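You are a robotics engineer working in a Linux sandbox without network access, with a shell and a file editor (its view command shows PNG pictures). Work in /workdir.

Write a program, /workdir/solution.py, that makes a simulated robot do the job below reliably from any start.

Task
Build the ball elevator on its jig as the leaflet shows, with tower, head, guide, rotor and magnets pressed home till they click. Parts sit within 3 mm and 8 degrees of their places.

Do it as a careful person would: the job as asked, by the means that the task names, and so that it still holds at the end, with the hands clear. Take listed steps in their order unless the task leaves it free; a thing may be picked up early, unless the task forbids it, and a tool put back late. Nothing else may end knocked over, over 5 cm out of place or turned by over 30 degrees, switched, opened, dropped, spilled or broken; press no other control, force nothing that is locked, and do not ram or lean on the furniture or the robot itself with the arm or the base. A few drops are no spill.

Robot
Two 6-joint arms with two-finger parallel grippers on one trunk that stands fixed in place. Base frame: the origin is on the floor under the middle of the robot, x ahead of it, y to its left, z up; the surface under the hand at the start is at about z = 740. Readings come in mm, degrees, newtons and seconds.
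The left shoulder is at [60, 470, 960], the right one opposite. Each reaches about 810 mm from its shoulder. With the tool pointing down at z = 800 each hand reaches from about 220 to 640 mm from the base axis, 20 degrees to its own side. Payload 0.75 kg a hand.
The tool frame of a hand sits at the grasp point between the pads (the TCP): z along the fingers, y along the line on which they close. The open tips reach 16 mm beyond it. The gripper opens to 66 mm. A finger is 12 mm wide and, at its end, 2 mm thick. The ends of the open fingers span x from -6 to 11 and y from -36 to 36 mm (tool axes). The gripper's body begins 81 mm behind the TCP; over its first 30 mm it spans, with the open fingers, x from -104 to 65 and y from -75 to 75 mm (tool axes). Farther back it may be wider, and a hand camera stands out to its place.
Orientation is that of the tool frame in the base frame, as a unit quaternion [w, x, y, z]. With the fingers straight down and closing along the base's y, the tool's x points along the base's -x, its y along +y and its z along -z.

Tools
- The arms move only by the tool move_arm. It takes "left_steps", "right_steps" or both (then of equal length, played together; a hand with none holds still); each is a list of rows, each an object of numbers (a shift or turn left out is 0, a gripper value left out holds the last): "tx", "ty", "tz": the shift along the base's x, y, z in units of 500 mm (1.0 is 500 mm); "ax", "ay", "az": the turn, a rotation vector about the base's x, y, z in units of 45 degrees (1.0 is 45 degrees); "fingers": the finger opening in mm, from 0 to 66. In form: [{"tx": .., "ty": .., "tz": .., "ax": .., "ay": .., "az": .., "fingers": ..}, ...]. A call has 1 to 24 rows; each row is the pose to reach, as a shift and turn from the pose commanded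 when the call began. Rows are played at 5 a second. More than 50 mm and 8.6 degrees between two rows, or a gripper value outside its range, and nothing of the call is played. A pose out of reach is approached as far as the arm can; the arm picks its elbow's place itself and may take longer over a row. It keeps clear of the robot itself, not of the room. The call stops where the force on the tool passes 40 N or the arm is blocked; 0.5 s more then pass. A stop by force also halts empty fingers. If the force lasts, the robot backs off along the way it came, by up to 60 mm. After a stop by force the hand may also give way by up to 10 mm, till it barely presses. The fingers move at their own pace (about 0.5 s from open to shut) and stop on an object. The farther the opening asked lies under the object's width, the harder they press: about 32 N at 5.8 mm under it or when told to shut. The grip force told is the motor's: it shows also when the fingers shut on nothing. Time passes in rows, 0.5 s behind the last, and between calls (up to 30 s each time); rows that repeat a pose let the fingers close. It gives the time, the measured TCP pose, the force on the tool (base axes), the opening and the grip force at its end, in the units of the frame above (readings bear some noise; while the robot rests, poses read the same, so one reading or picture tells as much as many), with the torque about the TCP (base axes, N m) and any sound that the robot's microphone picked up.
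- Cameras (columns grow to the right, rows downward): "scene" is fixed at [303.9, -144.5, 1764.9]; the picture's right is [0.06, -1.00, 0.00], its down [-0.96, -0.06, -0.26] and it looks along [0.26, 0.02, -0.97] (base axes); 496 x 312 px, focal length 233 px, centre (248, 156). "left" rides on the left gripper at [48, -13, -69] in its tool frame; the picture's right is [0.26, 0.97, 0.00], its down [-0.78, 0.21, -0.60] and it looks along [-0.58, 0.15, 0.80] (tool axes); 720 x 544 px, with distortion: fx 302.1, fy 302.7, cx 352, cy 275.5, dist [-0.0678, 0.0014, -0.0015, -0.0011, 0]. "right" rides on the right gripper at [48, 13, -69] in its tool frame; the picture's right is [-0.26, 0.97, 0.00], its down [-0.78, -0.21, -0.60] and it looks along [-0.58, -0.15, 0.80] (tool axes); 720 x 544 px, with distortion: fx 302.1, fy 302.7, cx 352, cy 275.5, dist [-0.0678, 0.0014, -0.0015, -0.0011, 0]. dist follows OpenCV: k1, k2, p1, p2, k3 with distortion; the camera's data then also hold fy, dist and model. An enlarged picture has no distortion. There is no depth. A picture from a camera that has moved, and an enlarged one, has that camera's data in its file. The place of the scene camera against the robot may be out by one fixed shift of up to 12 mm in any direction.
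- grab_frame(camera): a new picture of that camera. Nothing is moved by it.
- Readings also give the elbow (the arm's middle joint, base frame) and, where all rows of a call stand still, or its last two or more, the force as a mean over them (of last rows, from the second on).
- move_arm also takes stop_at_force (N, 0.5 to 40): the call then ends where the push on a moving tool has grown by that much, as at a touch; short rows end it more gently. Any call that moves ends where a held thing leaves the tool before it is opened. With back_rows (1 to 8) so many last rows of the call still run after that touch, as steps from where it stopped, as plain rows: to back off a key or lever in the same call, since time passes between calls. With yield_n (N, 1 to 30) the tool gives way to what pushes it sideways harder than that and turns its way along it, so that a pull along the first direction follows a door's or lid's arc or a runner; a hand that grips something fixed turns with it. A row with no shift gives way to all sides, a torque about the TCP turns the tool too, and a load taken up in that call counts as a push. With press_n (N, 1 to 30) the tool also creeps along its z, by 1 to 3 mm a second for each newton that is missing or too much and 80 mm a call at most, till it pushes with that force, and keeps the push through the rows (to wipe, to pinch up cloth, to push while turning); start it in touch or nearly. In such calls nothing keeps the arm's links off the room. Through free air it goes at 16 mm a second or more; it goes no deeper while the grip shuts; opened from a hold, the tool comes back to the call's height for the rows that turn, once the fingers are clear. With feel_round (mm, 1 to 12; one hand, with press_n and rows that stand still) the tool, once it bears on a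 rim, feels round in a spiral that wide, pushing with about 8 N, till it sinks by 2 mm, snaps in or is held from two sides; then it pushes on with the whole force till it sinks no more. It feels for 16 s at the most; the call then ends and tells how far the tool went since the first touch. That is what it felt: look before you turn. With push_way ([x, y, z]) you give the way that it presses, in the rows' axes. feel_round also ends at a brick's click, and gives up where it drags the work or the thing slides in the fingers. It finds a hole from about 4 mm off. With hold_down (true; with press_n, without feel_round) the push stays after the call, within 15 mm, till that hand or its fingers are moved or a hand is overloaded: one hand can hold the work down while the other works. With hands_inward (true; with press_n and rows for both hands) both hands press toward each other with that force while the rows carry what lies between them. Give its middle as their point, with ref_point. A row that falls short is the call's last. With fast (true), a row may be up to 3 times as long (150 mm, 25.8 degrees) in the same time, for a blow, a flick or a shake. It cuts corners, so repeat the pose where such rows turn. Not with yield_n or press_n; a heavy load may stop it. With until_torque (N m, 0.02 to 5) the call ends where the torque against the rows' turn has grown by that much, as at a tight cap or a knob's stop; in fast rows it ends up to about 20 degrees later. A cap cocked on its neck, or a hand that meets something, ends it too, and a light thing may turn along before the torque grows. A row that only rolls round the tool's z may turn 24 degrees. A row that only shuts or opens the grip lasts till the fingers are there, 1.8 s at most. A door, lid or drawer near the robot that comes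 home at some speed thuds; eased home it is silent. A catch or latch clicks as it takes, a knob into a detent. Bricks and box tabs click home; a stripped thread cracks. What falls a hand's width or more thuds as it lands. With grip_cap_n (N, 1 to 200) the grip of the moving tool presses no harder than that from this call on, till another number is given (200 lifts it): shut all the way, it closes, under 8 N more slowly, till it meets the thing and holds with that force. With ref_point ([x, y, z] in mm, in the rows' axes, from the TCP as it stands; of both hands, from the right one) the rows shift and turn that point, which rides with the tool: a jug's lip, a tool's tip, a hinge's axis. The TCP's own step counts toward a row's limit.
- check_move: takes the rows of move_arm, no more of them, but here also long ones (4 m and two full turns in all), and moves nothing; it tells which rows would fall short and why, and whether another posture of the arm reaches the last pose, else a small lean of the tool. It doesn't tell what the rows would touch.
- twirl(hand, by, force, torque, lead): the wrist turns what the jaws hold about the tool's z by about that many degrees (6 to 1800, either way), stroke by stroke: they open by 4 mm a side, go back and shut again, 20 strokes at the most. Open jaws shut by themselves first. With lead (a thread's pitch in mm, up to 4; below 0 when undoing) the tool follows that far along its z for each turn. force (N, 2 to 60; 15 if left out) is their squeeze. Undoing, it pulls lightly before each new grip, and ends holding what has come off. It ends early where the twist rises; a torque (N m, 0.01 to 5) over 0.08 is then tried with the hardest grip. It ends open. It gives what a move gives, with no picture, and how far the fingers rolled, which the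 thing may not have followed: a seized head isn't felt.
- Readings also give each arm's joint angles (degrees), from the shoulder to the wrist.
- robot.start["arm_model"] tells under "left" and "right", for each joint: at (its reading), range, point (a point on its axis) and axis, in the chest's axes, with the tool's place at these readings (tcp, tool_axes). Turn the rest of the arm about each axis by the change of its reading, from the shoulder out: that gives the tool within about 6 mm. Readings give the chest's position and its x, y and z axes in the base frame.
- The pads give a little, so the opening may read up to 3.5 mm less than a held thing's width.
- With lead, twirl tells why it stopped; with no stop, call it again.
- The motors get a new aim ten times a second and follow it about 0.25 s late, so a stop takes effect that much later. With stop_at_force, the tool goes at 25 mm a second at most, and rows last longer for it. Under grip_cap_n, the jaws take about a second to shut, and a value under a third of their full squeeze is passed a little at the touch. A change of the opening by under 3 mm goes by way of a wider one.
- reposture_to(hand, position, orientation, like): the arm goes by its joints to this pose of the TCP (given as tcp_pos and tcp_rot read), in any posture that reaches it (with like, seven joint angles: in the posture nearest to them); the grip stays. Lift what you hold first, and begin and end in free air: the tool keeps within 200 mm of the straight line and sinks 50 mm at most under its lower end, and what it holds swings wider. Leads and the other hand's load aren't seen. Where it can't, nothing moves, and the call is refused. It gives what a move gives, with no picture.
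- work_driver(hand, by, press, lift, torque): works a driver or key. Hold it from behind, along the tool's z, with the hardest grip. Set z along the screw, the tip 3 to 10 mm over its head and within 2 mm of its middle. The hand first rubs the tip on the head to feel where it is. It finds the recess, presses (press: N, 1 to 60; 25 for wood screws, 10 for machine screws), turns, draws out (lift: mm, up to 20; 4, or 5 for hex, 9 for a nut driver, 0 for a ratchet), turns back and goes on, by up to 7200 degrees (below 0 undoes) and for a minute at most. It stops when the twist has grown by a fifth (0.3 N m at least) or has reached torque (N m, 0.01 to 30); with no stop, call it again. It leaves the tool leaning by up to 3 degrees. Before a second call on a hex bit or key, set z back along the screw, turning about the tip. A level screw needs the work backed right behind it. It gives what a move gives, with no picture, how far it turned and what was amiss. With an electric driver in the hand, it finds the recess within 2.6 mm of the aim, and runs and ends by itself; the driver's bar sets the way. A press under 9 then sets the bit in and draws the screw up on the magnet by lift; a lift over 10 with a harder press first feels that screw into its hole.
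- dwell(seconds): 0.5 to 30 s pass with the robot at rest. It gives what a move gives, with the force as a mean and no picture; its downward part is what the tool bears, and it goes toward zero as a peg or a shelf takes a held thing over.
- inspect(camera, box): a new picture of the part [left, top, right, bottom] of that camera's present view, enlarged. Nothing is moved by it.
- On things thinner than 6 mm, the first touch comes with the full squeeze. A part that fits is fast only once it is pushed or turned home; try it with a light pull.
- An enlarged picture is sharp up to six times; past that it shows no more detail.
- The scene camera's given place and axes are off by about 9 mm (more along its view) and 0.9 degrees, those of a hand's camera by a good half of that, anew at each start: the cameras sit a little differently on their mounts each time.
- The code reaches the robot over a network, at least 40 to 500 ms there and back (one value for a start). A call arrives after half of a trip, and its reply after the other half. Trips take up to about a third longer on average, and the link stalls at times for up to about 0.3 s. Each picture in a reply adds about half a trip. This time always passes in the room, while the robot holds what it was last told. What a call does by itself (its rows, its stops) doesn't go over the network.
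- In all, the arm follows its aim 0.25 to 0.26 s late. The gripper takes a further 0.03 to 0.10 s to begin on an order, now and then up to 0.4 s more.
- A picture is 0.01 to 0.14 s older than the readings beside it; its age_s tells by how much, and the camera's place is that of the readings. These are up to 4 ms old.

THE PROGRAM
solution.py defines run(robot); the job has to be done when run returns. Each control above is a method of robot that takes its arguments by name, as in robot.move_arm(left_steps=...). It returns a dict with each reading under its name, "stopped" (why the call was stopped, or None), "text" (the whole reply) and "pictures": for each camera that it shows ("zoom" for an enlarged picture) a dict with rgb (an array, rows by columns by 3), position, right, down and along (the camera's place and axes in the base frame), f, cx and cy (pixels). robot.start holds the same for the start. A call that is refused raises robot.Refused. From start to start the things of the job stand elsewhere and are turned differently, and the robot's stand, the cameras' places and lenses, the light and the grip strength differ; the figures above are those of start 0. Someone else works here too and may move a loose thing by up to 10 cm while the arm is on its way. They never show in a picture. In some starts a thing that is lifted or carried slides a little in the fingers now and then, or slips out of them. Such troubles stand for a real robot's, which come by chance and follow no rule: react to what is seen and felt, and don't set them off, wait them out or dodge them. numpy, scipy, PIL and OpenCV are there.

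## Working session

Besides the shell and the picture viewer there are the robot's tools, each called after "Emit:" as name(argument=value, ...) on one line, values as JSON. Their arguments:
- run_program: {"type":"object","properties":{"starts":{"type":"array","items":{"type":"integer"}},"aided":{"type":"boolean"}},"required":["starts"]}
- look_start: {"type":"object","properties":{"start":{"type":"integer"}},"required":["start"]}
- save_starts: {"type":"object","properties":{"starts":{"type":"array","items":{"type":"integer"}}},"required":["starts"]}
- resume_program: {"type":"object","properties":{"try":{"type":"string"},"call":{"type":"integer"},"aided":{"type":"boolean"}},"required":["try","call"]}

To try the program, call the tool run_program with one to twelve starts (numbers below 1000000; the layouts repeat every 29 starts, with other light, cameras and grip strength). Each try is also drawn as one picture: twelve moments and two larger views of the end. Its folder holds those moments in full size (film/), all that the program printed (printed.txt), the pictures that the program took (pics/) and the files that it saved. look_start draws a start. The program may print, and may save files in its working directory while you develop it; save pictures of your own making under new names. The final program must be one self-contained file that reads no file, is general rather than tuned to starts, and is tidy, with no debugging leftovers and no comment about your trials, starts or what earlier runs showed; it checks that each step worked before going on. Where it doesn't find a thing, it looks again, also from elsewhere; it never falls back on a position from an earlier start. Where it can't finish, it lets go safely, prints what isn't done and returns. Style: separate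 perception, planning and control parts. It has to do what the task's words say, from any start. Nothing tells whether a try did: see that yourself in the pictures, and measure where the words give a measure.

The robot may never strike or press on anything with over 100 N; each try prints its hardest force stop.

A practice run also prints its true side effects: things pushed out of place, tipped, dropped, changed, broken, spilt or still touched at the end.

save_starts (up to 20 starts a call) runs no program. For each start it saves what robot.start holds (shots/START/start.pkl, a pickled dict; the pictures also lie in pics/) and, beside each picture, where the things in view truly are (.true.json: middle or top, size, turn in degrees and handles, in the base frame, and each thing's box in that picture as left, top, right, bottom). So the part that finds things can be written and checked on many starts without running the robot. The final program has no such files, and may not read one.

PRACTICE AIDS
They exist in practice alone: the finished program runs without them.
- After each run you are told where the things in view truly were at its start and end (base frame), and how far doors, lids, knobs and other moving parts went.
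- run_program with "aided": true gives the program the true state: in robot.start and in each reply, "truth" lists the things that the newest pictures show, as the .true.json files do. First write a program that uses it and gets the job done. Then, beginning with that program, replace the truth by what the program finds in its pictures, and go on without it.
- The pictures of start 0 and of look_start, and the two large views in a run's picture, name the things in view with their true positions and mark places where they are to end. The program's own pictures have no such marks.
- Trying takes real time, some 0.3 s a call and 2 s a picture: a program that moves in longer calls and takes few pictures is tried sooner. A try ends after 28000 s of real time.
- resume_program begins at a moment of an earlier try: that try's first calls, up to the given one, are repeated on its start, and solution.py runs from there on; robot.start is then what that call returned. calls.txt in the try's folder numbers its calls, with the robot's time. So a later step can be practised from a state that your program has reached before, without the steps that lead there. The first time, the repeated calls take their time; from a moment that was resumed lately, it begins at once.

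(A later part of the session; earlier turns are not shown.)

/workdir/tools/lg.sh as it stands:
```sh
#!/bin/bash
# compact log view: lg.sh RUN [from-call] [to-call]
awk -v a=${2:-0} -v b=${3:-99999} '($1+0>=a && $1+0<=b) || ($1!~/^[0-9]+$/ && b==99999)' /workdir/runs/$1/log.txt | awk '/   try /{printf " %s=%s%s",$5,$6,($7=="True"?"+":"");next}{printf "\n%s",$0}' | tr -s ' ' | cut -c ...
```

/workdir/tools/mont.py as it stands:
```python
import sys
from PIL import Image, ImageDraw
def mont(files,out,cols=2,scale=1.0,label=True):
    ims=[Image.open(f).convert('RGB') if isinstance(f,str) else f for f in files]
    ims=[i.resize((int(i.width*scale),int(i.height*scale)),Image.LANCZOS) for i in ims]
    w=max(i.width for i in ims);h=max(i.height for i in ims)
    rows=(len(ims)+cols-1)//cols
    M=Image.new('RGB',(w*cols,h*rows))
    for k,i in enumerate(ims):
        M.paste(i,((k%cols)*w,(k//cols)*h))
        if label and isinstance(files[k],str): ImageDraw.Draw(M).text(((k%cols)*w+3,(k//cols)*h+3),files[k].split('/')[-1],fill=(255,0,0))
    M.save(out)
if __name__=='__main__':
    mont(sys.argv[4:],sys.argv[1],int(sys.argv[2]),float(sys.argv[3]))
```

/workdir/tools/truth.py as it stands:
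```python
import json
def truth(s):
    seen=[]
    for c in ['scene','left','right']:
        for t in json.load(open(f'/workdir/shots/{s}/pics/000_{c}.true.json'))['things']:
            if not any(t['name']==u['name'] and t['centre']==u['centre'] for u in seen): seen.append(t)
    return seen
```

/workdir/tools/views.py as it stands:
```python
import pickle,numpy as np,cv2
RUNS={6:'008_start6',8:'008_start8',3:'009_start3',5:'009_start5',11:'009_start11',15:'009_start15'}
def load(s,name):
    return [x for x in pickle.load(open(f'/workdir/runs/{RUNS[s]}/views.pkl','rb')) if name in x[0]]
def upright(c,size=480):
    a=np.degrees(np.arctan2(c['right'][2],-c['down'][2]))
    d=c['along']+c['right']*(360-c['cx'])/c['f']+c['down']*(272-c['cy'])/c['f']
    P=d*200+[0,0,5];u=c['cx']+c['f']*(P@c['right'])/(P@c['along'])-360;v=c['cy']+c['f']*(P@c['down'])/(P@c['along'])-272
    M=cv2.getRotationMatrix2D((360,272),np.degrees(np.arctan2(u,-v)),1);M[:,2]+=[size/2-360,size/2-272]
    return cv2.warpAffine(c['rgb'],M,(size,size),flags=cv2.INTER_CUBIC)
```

```bash
cd /workdir; export OMP_NUM_THREADS=1; cat tools/show.py; cat tools/dev.py; timeout 100 python3 tools/show.py 042_start7 line 576 603 3 600 1
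```

```text
# show.py RUN tags from to [cols] [size] [raw]
import sys
exec(open('/workdir/tools/dev.py').read())
a=sys.argv
D=kept(a[1]);ks=[k for k in D['kept'] if int(a[3])<=k['call']<=int(a[4]) and k['tag'] in a[2].split(',')]
print([(k['tag'],k['call'],k['hand']) for k in ks])
cols=int(a[5]) if len(a)>5 else 3;size=int(a[6]) if len(a)>6 else 480
if os.path.exists('/workdir/tmp/a.png'): os.remove('/workdir/tmp/a.png')
mont([draw(kview(k),[] if len(a)>7 else kbodies(k),kbodies(k),crop=False,size=size) for k in ks],'/workdir/tmp/a.png',cols)
import sys,glob,pickle,time,os
sys.path.insert(0,'/workdir/tools')
for f in sorted(glob.glob('/workdir/src/*.py')): exec(compile(open(f).read(),f,'exec'))
from mont import mont,Image
from views import load,upright
from truth import truth
np.set_printoptions(precision=2,suppress=True,linewidth=200)
def campose(c):
    u,_,v=np.linalg.svd(np.stack([c['right'],c['down'],c['along']],1));return pose(c['position'],u@v)
def draw(view,bodies,others=(),zoom=1,crop=True,size=None):
    img=cv2.resize(view.rgb,None,fx=zoom,fy=zoom,interpolation=cv2.INTER_CUBIC);allp=[]
    for b in bodies:
        t=Trace(view,b,others,2000)
        if len(t)<8: continue
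        t.search(4);_,bel=t.misses(max(2,.45*t.scale));allp.append(t.pixels)
        for p,w in zip(t.pixels,bel): cv2.circle(img,tuple(np.rint(((p+.5)*zoom-.5)*16).astype(int)),18,(255,0,255) if w>.2 else (255,0,0),-1,cv2.LINE_AA,4)
    if crop and allp:
        p=np.vstack(allp);c=(p.min(0)+p.max(0))/2*zoom;r=((p.max(0)-p.min(0)).max()/2+25)*zoom
        im=Image.fromarray(img).crop((int(c[0]-r),int(c[1]-r),int(c[0]+r),int(c[1]+r)))
        return im.resize((size,size),Image.LANCZOS) if size else im
    im=Image.fromarray(img)
    return im.resize((size,int(size*im.height/im.width)),Image.LANCZOS) if size else im

def toolpose(r,h): q=list(r[h+'_tcp_rot']);return pose(r[h+'_tcp_pos'],Rotation.from_quat(q[1:]+q[:1]).as_matrix())
def undist(c):
    K=np.array([[c['f'],0,c['cx']-.5],[0,c['fy'],c['cy']-.5],[0,0,1]]);K2=K.copy();K2[1,1]=c['f']
    return {**c,'rgb':cv2.undistort(c['rgb'],K,np.array(c['dist']),None,K2)}
def plot(series,w=800,h=150,lim=None,label=''):
    im=np.full((h,w,3),255,np.uint8);lo,hi=lim or (min(np.min(s) for s in series),max(np.max(s) for s in series))
    for g in np.arange(np.ceil(lo),hi,1): im[int((hi-g)/(hi-lo)*(h-1))]=200 if g else 120
    for s,c in zip(series,[(255,0,0),(0,0,255),(0,150,0),(0,0,0),(200,120,0),(200,0,200)]):
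        cv2.polylines(im,[np.int32(np.c_[np.linspace(0,w-1,len(s)),(hi-np.asarray(s))/(hi-lo)*(h-1)])],False,c,1,cv2.LINE_AA)
    cv2.putText(im,label,(3,12),0,.45,(0,0,0));im[-1]=0;im[:,-1]=0;return Image.fromarray(im)
def log(*a): print(*["%.2f"%x if isinstance(x,(float,np.floating)) else x for x in a])
def keep(*a,**k): pass
def kept(run):
    D=pickle.load(open(f'/workdir/runs/{run}/kept.pkl','rb')) if os.path.exists(f'/workdir/runs/{run}/kept.pkl') else {'kept':[]}
    if os.path.exists(f'/workdir/runs/{run}/kept.stream'):
        f=open(f'/workdir/runs/{run}/kept.stream','rb')
        while f.peek(1): D['kept'].append(pickle.load(f))
    return D
def kview(k):
    cam=Body(k['camera']);sc=[Body(T,HAND_BODY if w=='hand' else finger_shape(round(w))) for T,w in k['screens']]
    v=View(dict(rgb=cv2.imdecode(k['jpg'],1),f=k['f'],cx=k['middle'][0]+.5,cy=k['middle'][1]+.5),cam,None,k['reading'],sc);v.hand=k['hand'];return v
def kbodies(k): return [Thing(n,T) for n,T in k['bodies']]
NAMES={'elevator jig':'jig','elevator foot':'foot','motor cover':'cover','gear motor':'motor','elevator tower':'tower','chute head':'head','curved ball guide':'guide','three-armed rotor':'rotor','rod magnet':'magnet','elevator parts tray':'dark tray','rotor parts tray':'white tray','ball elevator leaflet':'leaflet'}
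def mytruth(D):
    tj=[t for t in D['truth'] if 'jig' in t['name']][0];J=D['jig'];W=pose([*J[:2,3],740],axes_from(Z,J[:3,1]))@inverse(pose([*tj['centre'][:2],740])@turn(Z*tj['yaw']))
    return [(NAMES[t['name']],apply(W,t['centre']),t['yaw']+turn_of(W)[2],t['tilt']) for t in D['truth'] if t['name'] in NAMES]
def start_of(s): return pickle.load(open(f'/workdir/shots/{s}/start.pkl','rb'))
def layout(s):
    out=[]
    for t in truth(s):
        k=NAMES.get(t['name'])
        if k in('jig','white tray','dark tray'): out.append(Thing(k,shift(*t['centre'][:2],740)@turn(Z*t['yaw'])))
    return sorted(out,key=lambda t:t.kind!='jig')+[Thing('leaflet',shift(max(754,out[0].T[0,3]+210),-60,740))]
def state(run,name):
    class U(pickle.Unpickler):
        def persistent_load(self, p): return None if p[0] == 'r' else SHAPES[p[1]] if p[0] == 's' else globals()[p[1]]
    return U(open(glob.glob(f'/workdir/runs/{run}/state_{name}.pkl')[0], 'rb')).load()[0]
def get(b,kind,i=0): return [t for t in b.things if t.kind==kind][i]
[('line', 576, 'right'), ('line', 576, 'right'), ('line', 582, 'right'), ('line', 582, 'right'), ('line', 582, 'left'), ('line', 603, 'right'), ('line', 603, 'right'), ('line', 603, 'left')]
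```

View /workdir/tmp/a.png

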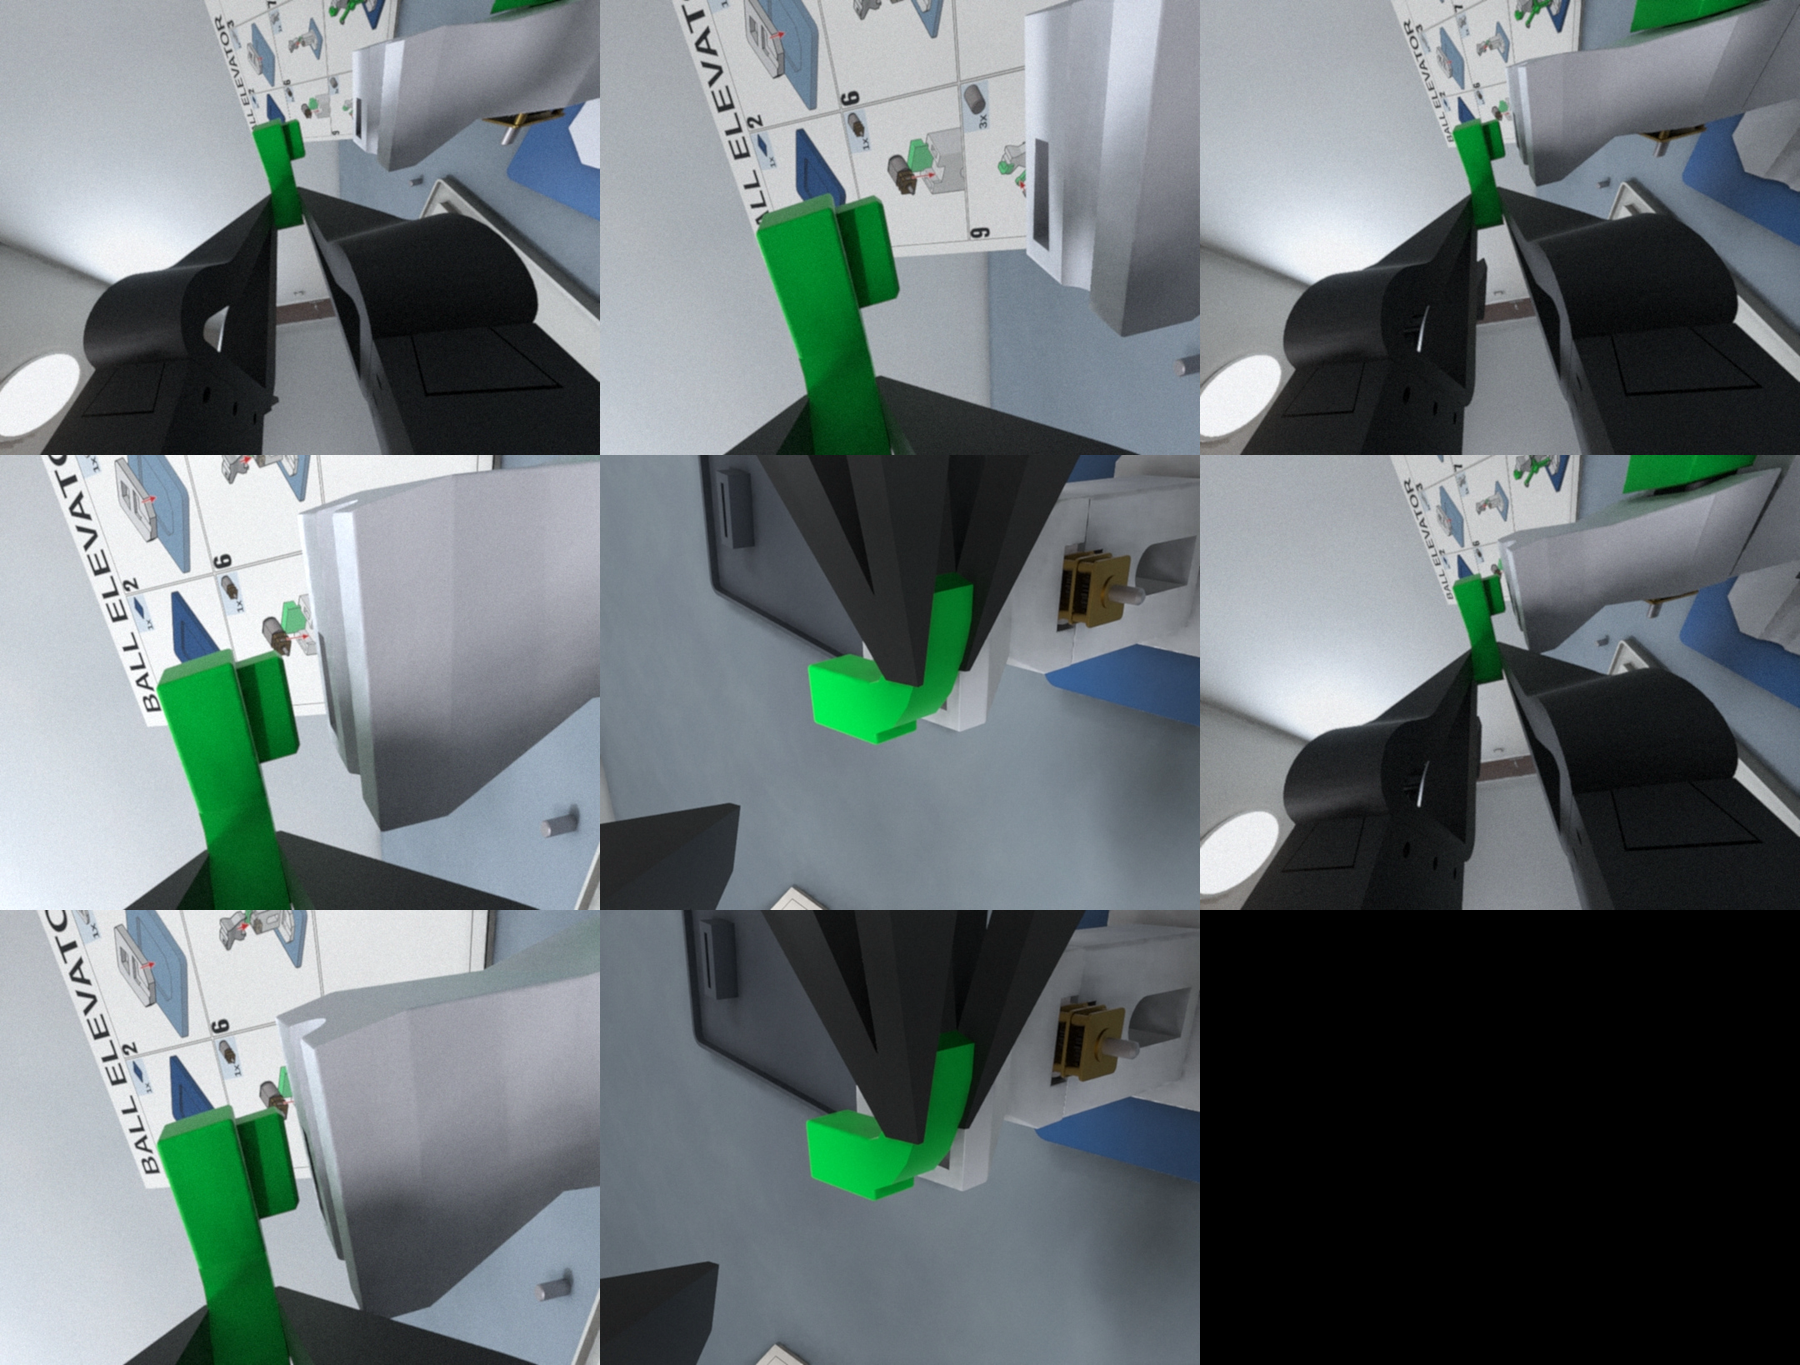

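```bash
cd /workdir; cat src/50_space.py src/55_grasps.py
```

```text
# ======================================================================================================
# Planning: free space, paths and places to look from
# ======================================================================================================

def blocks(*sizes, turns=(0,)):
    """Boxes (x0, x1, y0, y1, z0, z1), each repeated at these turns about z, as their poses and half sizes."""
    sizes = np.reshape(sizes, (-1, 3, 2))
    return [(turn(Z * angle) @ pose(size.mean(1)), np.ptp(size, axis=1) / 2) for size in sizes for angle in turns]


TRAY_BULK = blocks((-110, 110, -110, 110, -20, 4)) + blocks((107, 110, -110, 110, 0, 10), turns=(0, 90, 180, 270))
BULK = {
    "jig": blocks((-75, 75, -55, 55, 0, 9)) + blocks((45, 75, -55, 55, 0, 14), (-75, 75, 29.5, 55, 0, 14), turns=(0, 180)),
    "foot": blocks((-34, 45, -29, 29, 0, 14), (-45, -34, -20, 20, 0, 14)),
    "tower": blocks((-14.5, 14.5, -21, 21, 0, 62.3), (-10, 10, -14, 14, -9.3, 0)),
    "cover": blocks((0, 2.7, -13, 13, 0, 34), (0, 9.4, -13, 13, 23.4, 34)),
    "motor": blocks((0, 13.5, -8, 8, -8, 8), (13.5, 33.4, -10, 10, -8, 8), (-10.3, 0, -2, 2, -2, 2)),
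    "head": blocks((-11.5, 11.5, -21, 21, -8, 20), (-14, 12.5, -17, 17, 20, 38), (-21.5, 15, -16, 24, 38, 56.8)),
    "guide": blocks((-20, 10, -7.5, 5.9, 0, 13.2), (-27, -16, -14, 0, 0, 13.2), (-31, -22, -28, -12, 0, 13.2),
                    (-8, 8, -4, 4, -8, 0)),
    "rotor": blocks((0, 42, -5, 5, 0, 9.6), (40.5, 55.5, -7.5, 7.5, 0, 9.6), (0, 8, -5, 5, 0, 22.7), turns=(0, 120, 240)),
    "magnet": blocks((-5, 5, -5, 5, 0, 15)),
    "dark tray": TRAY_BULK + blocks((64, 77, 35.5, 73, 0, 19)),
    "white tray": TRAY_BULK + blocks((24, 86, 38, 90, 0, 13), *((x - 8, x + 8, y - 8, y + 8, 0, 9) for x, y in RINGS)),
    "leaflet": [(shift(-29, 0, 132) @ turn(Y * 27) @ shift(15), np.array([20, 214, 152]))],
    "table": blocks((-600, 400, -700, -615, 0, 900), (390, 500, -700, 900, 0, 900), (-200, 400, 740, 1200, 0, 150)),
}
PLATFORM = (pose((0, 0, 700)), np.array([178, 640, 136]))
FAR = 40.0


def finger_points():
    """Points all over one finger's end."""
    tip, root = FINGER_END[[0, 7]], FINGER_END[[8, 15]]
    points = []
    for share in (0, 0.06, 0.13, 0.22, 0.33, 0.46, 0.62, 0.8, 1):
        low, high = tip + share * (root - tip)
        xs, ys = (np.linspace(low[k], high[k], int((high[k] - low[k]) / (4.5 + 6 * share)) + 2) for k in (0, 1))
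        points += [(x, y, low[2], 0) for x in xs for y in ys if x in xs[[0, -1]] or y in ys[[0, -1]]]
    return np.array(points)


FINGER_BALLS = np.vstack([finger_points(), [(x, 15, -45, 14) for x in (-12, 2, 15)], [(x, 12, -68, 14) for x in (-10, 8)]])
BODY_BALLS = np.array([(-2, y, -91, 21) for y in (-59, -36, -12, 12, 36, 59)] + [(0, 0, z, 36) for z in (-130, -165, -200)]
                      + [(x, y, z, 22) for x, z in ((-93, -114), (-72, -122)) for y in (-8, 8)] + [(-48, 0, -122, 20)])


def hand_balls(limb, opening, load=None):
    """The gripper as balls (x, y, z, radius) in the tool frame, with a load given as its shape and pose in the hand."""
    finger = FINGER_BALLS + (0, opening / 2, 0, 0)
    balls = [finger, finger * (1, -1, 1, 1), BODY_BALLS]
    if limb is not None:
        balls += [np.r_[apply(limb.mount, (0, 0, -14)), 15], np.r_[apply(limb.mount, (0, 22, -6)), 13]]
    if load is not None:
        balls.append(np.pad(apply(load[1], load[0].skin), ((0, 0), (0, 1))))
    return np.vstack(balls)


def placed(balls, tools):
    """The balls for each of a stack of tool poses."""
    centres = balls[:, :3] @ np.swapaxes(tools[:, :3, :3], 1, 2) + tools[:, None, :3, 3]
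    return np.concatenate([centres, np.broadcast_to(balls[:, 3:], centres.shape[:2] + (1,))], -1).astype(np.float32)


def link_balls(places):
    """Upper arm and forearm as balls, for a stack of joint places."""
    share = np.linspace(0, 1, 7)[:, None]
    centres = np.concatenate([places[:, k, None] * (1 - share) + places[:, k + 1, None] * share for k in (1, 2)], 1)
    return np.concatenate([centres, np.broadcast_to(np.repeat([55, 38], 7)[:, None], centres.shape[:2] + (1,))], -1)


def box_distance(points, T, half):
    beyond = np.abs((points - T[:3, 3]) @ T[:3, :3]) - half
    return norm(np.maximum(beyond, 0), axis=-1) + np.minimum(beyond.max(-1), 0)


class Space:
    """What an arm has to keep clear of: the table, the robot's platform, these things, and the other arm's balls."""

    def __init__(self, things, balls=None):
        self.groups = []
        for boxes in [[PLATFORM]] + [[(thing.T @ T, half) for T, half in BULK[thing.kind]] for thing in things]:
            middles, spans = np.array([T[:3, 3] for T, _ in boxes]), np.array([np.abs(T[:3, :3]) @ h for T, h in boxes])
            self.groups.append(((middles - spans).min(0), (middles + spans).max(0), boxes))
        self.balls = None if balls is None else np.vstack([balls[balls[:, 3] > 0], balls[balls[:, 3] == 0][::2] + (0, 0, 0, 3)])

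    def gaps(self, balls, enough=FAR, table=True):
        """The clearance of each ball; more than enough isn't told."""
        flat = balls.reshape(-1, 4)
        (x, y, z), reach = np.ascontiguousarray(flat[:, :3].T), flat[:, 3] + enough
        gaps = np.minimum(z - flat[:, 3] - TABLE * table, enough)
        for low, high, boxes in self.groups:
            near = np.flatnonzero((z - reach < high[2]) & (x + reach > low[0]) & (x - reach < high[0])
                                  & (y + reach > low[1]) & (y - reach < high[1]))
            if len(near):
                distance = np.min([box_distance(flat[near, :3], T, half) for T, half in boxes], 0)
                gaps[near] = np.minimum(gaps[near], distance - flat[near, 3])
        if self.balls is not None:
            for radius in np.unique(self.balls[:, 3]):
                centres = self.balls[self.balls[:, 3] == radius, :3]
                near = np.flatnonzero((y + reach + radius > centres[:, 1].min()) & (y - reach - radius < centres[:, 1].max())
                                      & (z + reach + radius > centres[:, 2].min()))
                distance = cKDTree(centres).query(flat[near, :3])[0] - radius
                gaps[near] = np.minimum(gaps[near], distance - flat[near, 3])
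        return gaps.reshape(balls.shape[:-1])

    def clearance(self, limb, postures, balls, enough=FAR):
        """The least clearance of the arm in each posture; its bulky parts are asked to keep a little more."""
        tools, places, _ = limb.links(np.atleast_2d(postures))
        hand = placed(balls, tools)
        both = np.concatenate([hand, np.float32(link_balls(places)[:, 4:])], 1)
        extra = 0.3 * both[0, :, 3]
        both[..., 3] += extra
        housing = hand[:, balls[:, 0] < -60]
        forearm = unit(places[:, 2] - places[:, 3])[:, None]
        away = housing[..., :3] - places[:, None, 3]
        own = norm(away - forearm * np.maximum((away * forearm).sum(-1, keepdims=True), 0), axis=-1) - housing[..., 3]
        return np.where(own.min(1) < 42, -1.0, self.gaps(both, enough).min(1))


def arm_balls(limb, q, balls):
    """A whole arm as balls in the base frame."""
    tools, places, _ = limb.links(q[None])
    return np.vstack([placed(balls, tools)[0], link_balls(places)[0]])


def joined(stations, step):
    """Postures along straight joint moves through the stations, so close that the hand moves about step mm."""
    path = [stations[0][None]]
    for a, b in zip(stations, stations[1:]):
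        count = int(np.abs(b - a) @ (9, 9, 7, 3, 3.5, 1.8) / 1.5 / step) + 1
        path.append(a + (b - a) * np.arange(1, count + 1)[:, None] / count)
    return np.vstack(path)


def straight(limb, start, end, step=2.0):
    """Postures that take the tool along a straight line from one pose to another."""
    change = difference(start, end)
    shares = np.linspace(0, 1, int(max(norm(change[:3]), 2 * norm(change[3:])) / step) + 2)
    return limb.posture(np.array([nudged(start, change * share) for share in shares]))


def find_path(limb, start, goal, balls, space, margin=22.0):
    """Stations of a free way between two postures, or None. It tries the direct way, then ever higher ones."""
    ends = np.minimum(space.clearance(limb, [start, goal], balls, margin), margin) - 1.5
    tips = limb.tool(np.array([start, goal]))[:, :3, 3]

    def free(stations):
        path = joined(stations, 10)
        away = norm(limb.tool(path)[:, None, :3, 3] - tips, axis=-1)
        needed = np.minimum((ends + 0.2 * away).min(1), margin - 1)
        return (space.clearance(limb, path, balls, margin) >= needed).all()

    def raised(q, by):
        return np.clip(q + np.multiply(by, (0, -1, 0.3, 0, 0, 0)), JOINT_LOW - 6, JOINT_HIGH + 6)

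    ways = [[]] + [[raised(start, a), raised(goal, b)] for a, b in
                   sorted(itertools.product((0, 6, 14, 25, 40), repeat=2), key=sum)[1:]]
    chance = np.random.default_rng(0)
    for _ in range(60):
        between = start + (goal - start) * chance.uniform(0, 1, 6)
        between[[1, 2, 4]] = chance.uniform((-35, 80, 30), (10, 120, 85))
        ways.append([raised(start, chance.uniform(0, 25)), between, raised(goal, chance.uniform(0, 25))])
    return next(([start] + way + [goal] for way in ways if free([start] + way + [goal])), None)


def lookouts(limb, target, directions, distances, rolls=range(0, 360, 30)):
    """Postures in which the camera sees the target clear of the fingers, and the direction to the camera in each."""
    directions = np.reshape(directions, (-1, 1, 1, 3))
    sights = poses(target + directions * np.reshape(distances, (-1, 1, 1)), axes_from(-directions, (0.6, 0.8, 0.01)))
    aside = turn(X * -22) @ inverse(limb.mount)
    postures = limb.posture(sights @ poses(np.zeros(3), spin(2, np.array(rolls, float))) @ aside)
    good = limb.room(postures) > 3
    return postures[good], np.broadcast_to(directions, good.shape + (3,))[good]


def hidden_shares(spots, directions, screens):
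    """For each direction, the share of the spots that these bodies hide from there."""
    distinct, index = np.unique(directions, axis=0, return_inverse=True)
    return np.array([np.any([screen.hides(spots, spots[0] + 250 * direction, 0) for screen in screens], 0).mean()
                     for direction in distinct])[index]


def effort(a, b):
    """About how many seconds a move between postures takes."""
    return norm((a - b) * (1.5, 1.5, 1.2, 0.8, 1, 0.8), axis=-1) / 40


def first_clear(limb, postures, costs, balls, space, margin):
    """The index of the cheapest posture that keeps the margin, or None."""
    order = np.argsort(costs)
    for batch in np.array_split(order, len(order) // 60 + 1):
        if len(batch):
            clear = space.clearance(limb, postures[batch], balls, margin + 1) >= margin
            if clear.any():
                return batch[clear.argmax()]
    return None


# ======================================================================================================
# Planning: how to hold the parts
# ======================================================================================================

# Where the pads meet a part: the point between them, the line along which they close, the width, and a cost.
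PINCHES = {
    "jig": [((0, 42.2 * side, 14), Y, 25.5, 0) for side in (1, -1)] + [((60.3 * side, 0, 14), X, 29.5, 2) for side in (1, -1)],
    "foot": [((5, 0, 10), Y, 58, 0), ((38.4, 0, 10.5), X, 13.2, 2), ((4, 20, 7), Z, 14, 5), ((4, -20, 7), Z, 14, 5)],
    "tower": [((0, 0, 36), Y, 42, 0), ((0, 0, 50), Y, 42, 0.3), ((0, 15, 36), X, 29, 1.5), ((0, -15, 36), X, 29, 1.5)],
    "cover": [((4.7, 0, 28.7), Y, 25.9, 0), ((4.7, 0, 28.7), X, 9.4, 0), ((2, 0, 17), Z, 34, 5)],
    "motor": [((5, 0, 4), Y, 16, 0), ((4, 0, 1), Y, 16, 0.2), ((21, 0, 0), Y, 20, 3), ((19, 0, 0), Z, 16, 3),
              ((11.5, 0, 0), X, 43.6, 6)],
    "head": [((-3, 4, 51.5), Y, 40.15, 0), ((-3.2, 8, 50.5), X, 36.5, 0.8), ((0, 0, 6), Y, 42, 3)],
    "guide": [((-1, -0.8, 7), Y, 13.3, 0), ((-20, -5.5, 6.6), Z, 13.2, 2), ((-24.2, -13.3, 6.6), Z, 13.2, 2.5),
              ((-24.6, -14.5, 6.6), heading(-24), 8.4, 4), ((-10.6, -10.5, 6.6), heading(38), 52.5, 7)],
    "rotor": [((0, 0, 17), heading(angle), 15.7, 0) for angle in (0, 30)] + [((24, 0, 4.8), Y, 9.7, 4)],
    "magnet": [((0, 0, 12), Y, 10, 0), ((0, 0, 13.2), Y, 10, 0.7), ((0, 0, 7.5), Z, 15, 4)],
}
ONLY_TO_CARRY = 3   # a pinch that costs so much isn't used to put the part in
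STAND_OFF = 45.0
Grasps = namedtuple("Grasps", "tools widths costs")   # the tool poses are in the part's frame


@lru_cache(maxsize=None)
def same_ways(kind):
    """The turns of a part that make no difference to the elevator."""
    if kind == "magnet":
        return np.array([twin @ turn(Z * angle) for twin in twins(kind) for angle in range(0, 360, 15)])
    return np.array(twins(kind)[:1 if kind == "motor" else None])


@lru_cache(maxsize=None)
def grasps(kind):
    """The ways to hold a part."""
    found = []
    for point, line, width, cost in PINCHES[kind]:
        balls = hand_balls(None, width + 1.5)
        balls = np.vstack([balls - (0, 0, back, 0) for back in (0, 8, 16, 30)])
        for angle, side in itertools.product(range(0, 360, 10), (1, -1)[:1 if kind == "magnet" else 2]):
            tool = pose(point, axes_from(X if line[2] else -Z, side * line)) @ turn(Y * angle) @ pose(-PAD)
            if (SHAPES[kind].distance(apply(tool, balls[:, :3])) > balls[:, 3]).all():
                found.append((tool, width, cost))
    return Grasps(*(np.array(column) for column in zip(*found)))


def reach_costs(limb, tools, out):
    """What it costs the joints to come to each tool pose along its z, and to leave it this way; and the postures."""
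    stations = np.stack([tools, tools @ shift(z=-12), tools @ shift(z=-STAND_OFF), pose(out * 12) @ tools,
                         pose(out * 35) @ tools], -3)
    postures = limb.posture(stations)
    room = limb.room(postures).min(-1)
    smooth = np.ptp(postures, axis=-2).max(-1) < 40
    return np.where(smooth & (room > 0), 6 / (np.abs(room) + 4), np.inf), postures


def hold_costs(limb, kind, holds, T, out, space=None):
    """For each grasp of a part at pose T its cost, and the turn of the part that suits it best.

    Without a space, only the level on which the part lies is kept clear of.
    """
    tools, widths = T @ same_ways(kind)[:, None] @ holds.tools, holds.widths
    costs = np.full(tools.shape[:2], np.inf)
    for width in np.unique(widths):
        balls = hand_balls(limb, min(width + 6, WIDE_OPEN))
        level = TABLE if space else apply(T, SHAPES[kind].corners)[:, 2].min()
        height = (tools[..., 2, :3] @ balls[:, :3].T - 1.3 * balls[:, 3]).min(-1) + tools[..., 2, 3] - level
        chosen = (height > 1) & (widths == width)
        reach, postures = reach_costs(limb, tools[chosen], out)
        clearance, good = np.minimum(height[chosen], 8), np.isfinite(reach)
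        if space and good.any():
            clearance[good] = space.clearance(limb, postures[good].reshape(-1, 6), balls, 8).reshape(good.sum(), -1).min(1)
        costs[chosen] = reach + np.where(clearance > 0.2, 3 / (np.abs(clearance) + 0.7), np.inf)
    costs += 0.5 * (1 + tools[..., 2, 2]) + 0.5 * (1 + tools[..., :3, 2] @ out)
    return costs.min(0), same_ways(kind)[costs.argmin(0)]


def widest_opening(limb, tool, width, space):
    """The opening with which to come to a grasp, or leave it."""
    postures = limb.posture(np.array([tool @ shift(z=-back) for back in (0, 6, 14, 30)]))
    openings = np.minimum(width + np.array([18, 13, 9, 6]), WIDE_OPEN)
    clearances = np.array([space.clearance(limb, postures, hand_balls(limb, opening), 3).min() for opening in openings])
    return openings[np.argmax(clearances > clearances.max() - 0.3)]


@lru_cache(maxsize=None)
def steady_rests(kind):
    """The ways of lying in which a part can be set down, each with a cost."""
    if kind == "magnet":
        return list(zip(rests(kind), (0, 5)))
    found = []
    for rest in rests(kind)[:1 if kind == "motor" else None]:
        corners, middle = apply(rest, SHAPES[kind].corners), apply(rest, SHAPES[kind].middle)
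        sides = ConvexHull(corners[corners[:, 2] < 0.3, :2]).equations
        tipping = np.arctan2(-(sides[:, :2] @ middle[:2] + sides[:, 2]).max(), middle[2]) / RAD
        if tipping > 7:
            found.append((rest, 20 / tipping))
    return sorted(found, key=lambda item: item[1] - item[0][2, 2])[:6]


def free_spots(things, radius, wishes):
    """For each wished place the nearest one where a part of this size has room on the table or a tray."""
    table = next(thing for thing in things if thing.kind == "table")
    spots = np.array([(x, y, 0.0) for x in range(240, 600, 15) for y in range(-420, 421, 15)])
    spots = spots[apply(inverse(table.T), spots)[:, 0] > radius - 375]
    spots[:, 2] = [level_at(spot, things) for spot in spots]
    room = np.full(len(spots), 60.0)
    for thing in things:
        for T, half in BULK[thing.kind]["tray" in thing.kind:]:
            room = np.minimum(room, box_distance(spots + 5 * Z, thing.T @ T, half) - radius - 15 * (thing.kind in PINCHES))
    penalty = np.where(room > 4, 1500 / (np.abs(room) + 5), np.inf)
    return np.unique([spots[np.argmin(norm(spots[:, :2] - wish, axis=1) + penalty)] for wish in wishes], axis=0)


class Route:
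    """The cheapest way for a part to its seat: in one hold, or set down and taken anew once or twice.

    Without a seat, the part is only put aside.
    """

    DETOUR = 6.0
    WISHES = [(280, 0), (430, 0), (370, 220), (370, -220)]

    def __init__(self, limbs, part, seat, things, fees=(0, 0), reserved=()):
        """The fees are for putting the part in with each limb; it isn't set down where the reserved things are to go."""
        self.limbs, self.kind, self.seat, self.holds = limbs, part.kind, seat, grasps(part.kind)
        others = [thing for thing in things if thing is not part]
        self.space, self.things, self.stops = Space(others), others + list(reserved), None
        self.at_seat, self.seat_fees = np.zeros((2, len(self.holds.costs))), fees
        if seat is not None:
            self.at_seat = np.array([self.seat_costs(limb, self.holds)[0] + fee for limb, fee in zip(limbs, fees)])
            self.at_seat += np.where(self.holds.costs < ONLY_TO_CARRY, self.holds.costs / 2, np.inf)

    def seat_costs(self, limb, holds):
        return hold_costs(limb, self.kind, holds, self.seat, self.seat[:3, 2], self.space)

    def lying_costs(self, T, space):
        return np.array([hold_costs(limb, self.kind, self.holds, T, Z, space)[0] for limb in self.limbs]) + self.holds.costs / 2

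    def lay_out_stops(self):
        shape = SHAPES[self.kind]
        period = {"rotor": 120, "magnet": 180}.get(self.kind, 360)
        self.stops, self.fees = zip(*[(pose(spot) @ turn(Z * yaw) @ rest, self.DETOUR + fee)
                                      for spot in free_spots(self.things, 0.85 * shape.radius, self.WISHES)
                                      for rest, fee in steady_rests(self.kind)
                                      for yaw in range(0, 30 if self.kind == "magnet" and not fee else period, 30)])
        self.at_stops, self.checked = np.array([self.lying_costs(T, None) for T in self.stops]), set()

    def best_stop(self, arrival):
        """The cost and index of the best stop, by a function that gives the cost of getting the part to each."""
        if self.stops is None:
            self.lay_out_stops()
        while True:
            onward = (self.at_stops + self.at_seat).min((1, 2)) + self.fees
            by_another = (self.at_stops + onward[:, None, None]).min(0)
            totals = arrival() + np.minimum(onward, (self.at_stops + by_another).min((1, 2)) + self.fees)
            best = totals.argmin()
            if best in self.checked:
                return totals[best], best
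            self.at_stops[best] = self.lying_costs(self.stops[best], self.space)
            self.checked.add(best)

    def first_hold(self, T, shunned):
        """Which limb takes the part at pose T, by which grasp, and with which turn of the part; or None."""
        taking = self.lying_costs(T, self.space) + shunned
        totals = taking + (np.inf if self.seat is None else self.at_seat)
        if totals.min() > taking.min() + self.at_seat.min() + self.DETOUR + 1:
            cost, stop = self.best_stop(lambda: (self.at_stops + taking).min((1, 2)))
            if cost < totals.min():
                totals = self.at_stops[stop] + taking
        if np.isinf(totals.min()):
            return None
        side, index = np.unravel_index(totals.argmin(), totals.shape)
        log("   route", self.kind, totals.min(), taking[side, index], self.at_seat[side, index], "best", taking.min(1), self.at_seat.min(1))
        return side, index, hold_costs(self.limbs[side], self.kind, self.holds, T, Z, self.space)[1][index]

    def goal(self, limb, in_hand, width, may_fit):
        """The pose to which to bring the part as it is held, and whether that is its seat."""
        hold = Grasps(inverse(in_hand)[None], np.array([width]), np.zeros(1))
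        if may_fit and self.seat is not None:
            (direct,), (twist,) = self.seat_costs(limb, hold)
            if direct + self.seat_fees[self.limbs.index(limb)] < self.at_seat.min() + self.DETOUR + 2:
                return self.seat @ twist, True
        if self.stops is None:
            self.lay_out_stops()
        arrivals = [hold_costs(limb, self.kind, hold, T, Z, self.space) for T in self.stops]
        cost, stop = self.best_stop(lambda: np.concatenate([costs for costs, _ in arrivals]))
        if np.isinf(cost):
            raise Setback("nowhere to take the %s as it is held" % self.kind)
        return self.stops[stop] @ arrivals[stop][1][0], False


def rake_stroke(limbs, part, things, length=55):
    """A stroke with the fingertips that draws a part to a handier place: the limb, the opening and the tool poses."""
    space, own = Space([thing for thing in things if thing is not part]), Space([part])
    skin, middle = apply(part.T, part.shape.skin), apply(part.T, part.shape.middle)
    options = []
    for side, azimuth, lean, roll in itertools.product((0, 1), range(0, 360, 30), (0, 25, 40, 52), (1, -1)):
        limb, way = limbs[side], heading(azimuth)
        opening = 0.35 * np.ptp(skin @ np.cross(Z, way))
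        balls = hand_balls(limb, opening)
        tool = pose(np.r_[middle[:2], skin[:, 2].min() + 4 + lean / 15], axes_from(heading(azimuth + 180, lean - 90), roll * np.cross(Z, way)))
        starts = np.array([pose(-way * back) @ tool @ pose(-PAD) for back in range(110, 0, -3)])
        start = starts[max(0, np.argmax(own.gaps(placed(balls, starts), 2).min(1) < 1) - 3)]
        tools = np.array([pose(way * along + Z * up) @ start for along, up in
                          ((-8, 45), (0, 0), (length / 2, 0), (length + 8, 0), (length - 4, 6), (length - 12, 45))])
        postures = limb.posture(tools)
        if limb.room(postures).min() > 0 and space.clearance(limb, postures, balls, 2).min() > 1:
            rooms = [space.gaps(np.pad(skin + way * along + Z, ((0, 0), (0, 1))), 25, False).min() for along in range(11, length + 1, 11)]
            reach = min(norm((middle + way * length - each.shoulder)[:2]) for each in limbs)
            options.append((abs(reach - 450) / 25 - rooms[-1] / 10 + 5 * np.sum(np.less(rooms, 0)) + lean / 60, side, opening, tools))
    if not options:
        raise Setback("the %s can't be reached" % part.kind)
    return min(options, key=first)[1:]
```

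```bash
cd /workdir; cat src/57_site.py; sed -n 1,77p src/15_kinematics.py
```

```text
# ======================================================================================================
# Planning: where the jig has to stand for both arms to work on it
# ======================================================================================================

def blueprint(T):
    """The jig at this pose and the parts on it, in the order of building."""
    things = [Thing("jig", T)]
    for kind in PARTS:
        host = next(thing for thing in things if thing.kind == JOINS[kind].host)
        place = sum(thing.kind == kind for thing in things)
        things.append(Thing(kind, turn(Z * 120 * place) @ JOINS[kind].seat, host))
    return things


def clear_grasps(limb, part, others):
    """The tool poses in which a part can be put in among these other things, and their costs."""
    holds, space, found = grasps(part.kind), Space(others), []
    for twist in same_ways(part.kind)[:24:2] if part.kind == "magnet" else same_ways(part.kind):
        for tool, width, cost in zip(part.T @ twist @ holds.tools, holds.widths, holds.costs):
            if cost < ONLY_TO_CARRY and space.gaps(placed(hand_balls(limb, width + 6) * (1, 1, 1, 1.3), tool[None]), 5).min() > 1:
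                found.append((tool, cost / 2 + 0.5 * (1 + tool[2, 2]) + 0.5 * (1 + tool[:3, 2] @ part.T[:3, 2])))
    return [np.array(column) for column in zip(*found)]


def on_table(places):
    """Poses on the table for a stack of (x, y, yaw)."""
    return poses(np.insert(places[..., :2], 2, TABLE, axis=-1), spin(2, places[..., 2]))


def jig_gaps(places, points):
    """How far the jig, at each of these places, stays from the nearest of the points, seen from above."""
    local = (points[:, :2] - places[..., None, :2]) @ spin(2, places[..., 2])[..., :2, :2]
    return (norm(np.maximum(np.abs(local) - (67.5, 47.5), 0), axis=-1) - 7.5).min(-1)


class Site:
    """Judges places (x, y, yaw) of the jig by how well the arms reach all that has to be done on it."""

    def __init__(self, limbs):
        self.limbs, things = limbs, blueprint(pose(MIDDLE))
        self.steps = [clear_grasps(limbs[0], part, things[:count]) for count, part in enumerate(things) if count]
        self.steadying = clear_grasps(limbs[0], things[2], things[:2] + things[3:])

    def reach(self, places, tools, costs):
        """For each limb and place, the cost of the best of these tool poses."""
        stations = (on_table(places) @ pose(-MIDDLE))[:, None, None] @ np.stack([tools, tools @ shift(z=-STAND_OFF)], 1)
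        rooms = np.array([limb.room(limb.posture(stations)).min(-1) for limb in self.limbs])
        return np.where(rooms > 2, costs + 12 / (np.abs(rooms) + 1), np.inf).min(-1)

    def costs(self, places):
        steadying = self.reach(places, *self.steadying)[::-1]
        return sum((self.reach(places, *step) + (steadying if kind in LEVEL else 0)).min(0) for kind, step in zip(PARTS, self.steps))

    def way(self, jig, things):
        """The jig's poses on the way to the best place, and the loose parts in that way; none if it may stay."""
        here = np.r_[jig.T[:2, 3], turn_of(jig.T)[2]]
        table = next(thing for thing in things if thing.kind == "table")
        walls = np.vstack([apply(thing.T, oblong_edges(110, 110, 12)[0]) for thing in things if "tray" in thing.kind]
                          + [apply(table.T, [(-385, y, 0) for y in range(-300, 400, 20)])])
        parts = [thing for thing in things if thing.kind in PARTS]
        goals = np.array(list(itertools.product(range(280, 501, 20), range(-200, 141, 15), here[2] + np.arange(-140, 141, 10))))
        goals = goals[jig_gaps(goals, walls) > 6]
        prices = 3 + norm(goals[:, :2] - here[:2], axis=1) / 90 + np.abs(goals[:, 2] - here[2]) / 50
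        prices += np.concatenate([self.costs(batch) for batch in np.array_split(goals, 40)])
        best = self.costs(here[None])[0], [], []
        shares = np.linspace(0, 1, 21)[:, None]
        for index in np.argsort(prices)[:400]:
            for powers in ((1, 1, 1), (1, 1, 3), (3, 3, 1)):
                if prices[index] < best[0]:
                    path = here + (goals[index] - here) * shares ** powers
                    gaps = jig_gaps(path, walls)
                    blockers = [part for part in parts if self.blocks(jig_gaps(path, apply(part.T, part.shape.skin)))]
                    total = prices[index] + 3 * len(blockers) + 0.1 * max(powers) + 0.5 * max(0, min(gaps[0], 8) - gaps.min())
                    if total < best[0] and gaps.min() > min(gaps[0], 0) - 4:
                        best = total, on_table(path), blockers
        return best[1:]

    @staticmethod
    def blocks(gaps):
        return gaps[-1] < 14 or gaps.min() < min(8, gaps[0] - 1)


def jig_hold(limbs, path, space):
    """The limb and grasp that take the jig best along these poses, and how many of them they manage."""
    holds, options = grasps("jig"), []
    for (side, limb), index in itertools.product(enumerate(limbs), range(len(holds.costs))):
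        tools = path @ holds.tools[index]
        costs, postures = reach_costs(limb, tools, Z)
        good = np.isfinite(costs) & np.r_[True, np.abs(np.diff(postures[:, 0], axis=0)).max(1) < 40]
        if good[0]:
            balls = hand_balls(limb, holds.widths[index] + 14)
            good &= space.clearance(limb, postures[:, 0], balls, 5) > 4
            count = np.argmin(np.r_[good, False])
            if count > 2:
                options.append((costs[:count].max() + holds.costs[index] + 8 * (1 + tools[0, 2, 2]) - count / 4, side, index, count))
    if not options:
        raise Setback("the jig can't be reached")
    return min(options, key=first)[1:]

# ======================================================================================================
# The arms' kinematics (six joints; all functions work on stacks of postures)
# ======================================================================================================

HANDS = ("left", "right")
SIDE = {"left": 1.0, "right": -1.0}
UPPER_ARM, UPPER_BEND, FOREARM, WRIST_TO_TCP = 305.85, 11.227, 300.0, 199.75
JOINT_LOW = np.array([-40, -60, 36, -168, 12, -168.0])
JOINT_HIGH = np.array([95, 69.5, 150, 168, 116, 168.0])


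def other_hand(hand):
    return HANDS[1 - HANDS.index(hand)]


def spin(axis, angles):
    """Rotation matrices about one of the three axes."""
    c, s = np.cos(angles * RAD), np.sin(angles * RAD)
    i, j = (axis + 1) % 3, (axis + 2) % 3
    R = np.zeros(np.shape(angles) + (3, 3))
    R[..., axis, axis], R[..., i, i], R[..., j, j], R[..., i, j], R[..., j, i] = 1, c, c, -s, s
    return R


class Chain:
    """The links of one arm."""

    TOOL = np.array([[0, 0, 1.0], [0, 1, 0], [-1, 0, 0]])

    def __init__(self, hand, shoulder):
        self.shoulder, self.stand = np.asarray(shoulder, float), np.eye(3)
        self.signs = np.where([1, 0, 0, 1, 0, 1], -SIDE[hand], 1)

    def links(self, q):
        """The tool's pose, and each joint's place and axis."""
        q = np.moveaxis(np.asarray(q, float) * self.signs, -1, 0)
        waist = self.stand @ spin(2, q[0])
        elbow = self.shoulder + UPPER_ARM * (waist @ spin(1, q[1] + UPPER_BEND))[..., 2]
        forearm = waist @ spin(1, q[1] + q[2] - 90) @ spin(0, q[3])
        wrist = elbow + FOREARM * forearm[..., 0]
        hand = forearm @ spin(1, q[4]) @ spin(0, q[5])
        shoulder = np.broadcast_to(self.shoulder, elbow.shape)
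        places = np.stack([shoulder, shoulder, elbow, wrist, wrist, wrist], -2)
        axes = np.stack([waist[..., 2], waist[..., 1], waist[..., 1], forearm[..., 0], forearm[..., 1], hand[..., 0]], -2)
        return poses(wrist + WRIST_TO_TCP * hand[..., 0], hand @ self.TOOL), places, axes * self.signs[:, None]

    def tool(self, q):
        return self.links(q)[0]

    def rates(self, q):
        """The tool's step, in its own axes, for one degree of each joint."""
        T, places, axes = self.links(q)
        return np.hstack([np.cross(axes, T[:3, 3] - places) @ T[:3, :3] * RAD, axes @ T[:3, :3]]).T

    def posture(self, T):
        """The joint angles that give the tool this pose; out of reach, the elbow comes out straight."""
        wrist = (T[..., :3, 3] - WRIST_TO_TCP * T[..., :3, 2] - self.shoulder) @ self.stand
        span = norm(wrist, axis=-1)
        lean = np.arctan2(np.hypot(wrist[..., 0], wrist[..., 1]), wrist[..., 2]) / RAD
        rise, drop = (np.arccos(np.clip((a * a + span * span - b * b) / (2 * a * span), -1, 1)) / RAD
                      for a, b in ((UPPER_ARM, FOREARM), (FOREARM, UPPER_ARM)))
        waist, shoulder = np.arctan2(wrist[..., 1], wrist[..., 0]) / RAD, lean - rise - UPPER_BEND
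        M = np.swapaxes(self.stand @ spin(2, waist) @ spin(1, lean + drop - 90), -1, -2) @ T[..., :3, :3] @ self.TOOL.T
        roll, twist = np.arctan2(M[..., 1, 0], -M[..., 2, 0]), np.arctan2(M[..., 0, 1], M[..., 0, 2])
        bend = np.arccos(np.clip(M[..., 0, 0], -1, 1))
        return np.stack([waist, shoulder, lean + drop - shoulder, roll / RAD, bend / RAD, twist / RAD], -1) * self.signs

    def loads(self, q):
        """About the torque (N m) that the arm's own weight puts on each joint."""
        T, places, axes = self.links(q)
        shoulder, elbow, wrist = places[..., 1, :], places[..., 2, :], places[..., 3, :]
        masses = [(0.8, 0.3 * shoulder + 0.7 * elbow, 2), (0.75, 0.4 * elbow + 0.6 * wrist, 3),
                  (1.0, T[..., :3, :] @ [-18, 0, -115, 1], 6)]
        return sum(mass * 9.81e-3 * np.cross(at[..., None, :] - places, axes)[..., 2] * (np.arange(6) < joints)
                   for mass, at, joints in masses)
```

```bash
cd /workdir; export OMP_NUM_THREADS=1; W=260 tools/lg.sh 042_start1 845 870 | grep -v "route\|SAVED"; echo; W=260 tools/lg.sh 042_start2 845 905 | grep -v "route\|SAVED" | head -32;  timeout 100 python3 tools/show.py 042_start1 glance,pin,nojig 845 868 4 450 
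```

```text
 845 1402 119 audit 4 mot -1 z-0.1 0.3/2 rot 96 z-0.0 0.3/1 foo 83 z0.1 0.5/1 cov 86 z-0.3 0.5/1 gui 90 z-0.3 0.5/1 tow 84 z-0.3 0.4/0 hea 81 z0.4 0.4/0
 845 1402 121 PICK magnet left [-0.5 0. -0.87] [0. 1. 0.] 10
 849 1416 121 glance magnet 0.28 [-1.59 -0.66 -0.06] 0.00
 856 1431 122 poses magnet [0.91 0.52 0.33 0.24]
 856 1431 122 pinpoint magnet 0.91 [0.2, 0.15] [446.42 140.06 744. ] rise -0.83
 856 1431 122 SETBACK the magnet isn't where it was
 868 1452 122 SETBACK the jig can't be found



 845 1489 116 audit 4 rot 97 z-0.4 0.4/1 gui 91 z-0.0 0.5/1 cov 91 z-0.1 0.3/1 foo 89 z-0.1 0.4/1 tow 73 z0.0 0.2/1 hea 96 z0.2 0.4/0 mot -1 z0.1 0.8/2
 845 1489 120 PICK magnet left [ 0.64 0. -0.77] [0. 1. 0.] 10
 848 1498 120 glance magnet 0.92 [-3.2 1.74 2.26] 0.24 t=1.5,.0,1.4 t=-.9,.3,-.1
 852 1505 120 glance magnet 0.91 [-0.5 0.11 -0.14] 0.10 t=.7,-1.1,.0 t=.0,.5,.6
 857 1513 120 gripped magnet 0.00 10 [ 0.98 -1.15 -0.15 0.08 0.16 -0.21]
 859 1517 120 SETBACK the fingers missed the magnet
 869 1540 122 jig at [381.78 -92.65] 87.65
 878 1560 124 audit 4 rot 99 z-0.1 0.3/2 gui 92 z-0.1 0.7/1 cov 96 z0.2 0.2/1 foo 97 z-0.1 0.4/1 tow 73 z-0.1 0.1/1 hea 87 z0.4 0.4/0 mot 65 z-0.0 0.5/2
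 878 1560 128 PICK magnet left [ 0.64 0. -0.77] [0. 1. 0.] 10
 881 1572 128 glance magnet 0.01 [-3.62 2.52 -0.71] 0.00
 888 1587 132 poses magnet [0.01 0.01 0.01 0.01 0.01]
 888 1587 132 pinpoint magnet 0.01 [5.0, 20.0] [580.29 49.02 758.8 ] rise 0.00
 894 1601 132 clue [638. 0. 752.] 0.58 magnet=0.66+
 905 1624 134 poses magnet [0.88 0.43 0.29 0.28 0.25]
 905 1624 134 pinpoint magnet 0.88 [0.2, 0.15] [649.62 -11.21 745.03] rise -0.88
 905 1624 134 SETBACK the magnet isn't where it was
 905 1624 135 SETBACK no free way for the right arm
 905 1624 136 SETBACK no free way for the right arm
 905 1624 138 SETBACK no free way for the right arm
 905 1624 139 SETBACK no free way for the right arm
 905 1624 140 SETBACK no free way for the right arm
 905 1624 141 SETBACK no free way for the right arm
 905 1624 142 SETBACK no free way for the right arm
 905 1624 144 SETBACK no free way for the right arm
 905 1624 144 ~~~~~~~~~~~~^^

[('glance', 849, 'left'), ('pin', 856, 'left'), ('pin', 856, 'left'), ('pin', 856, 'left'), ('nojig', 858, 'right'), ('nojig', 860, 'right'), ('nojig', 862, 'right'), ('nojig', 864, 'right'), ('nojig', 866, 'right'), ('nojig', 868, 'right')]
```

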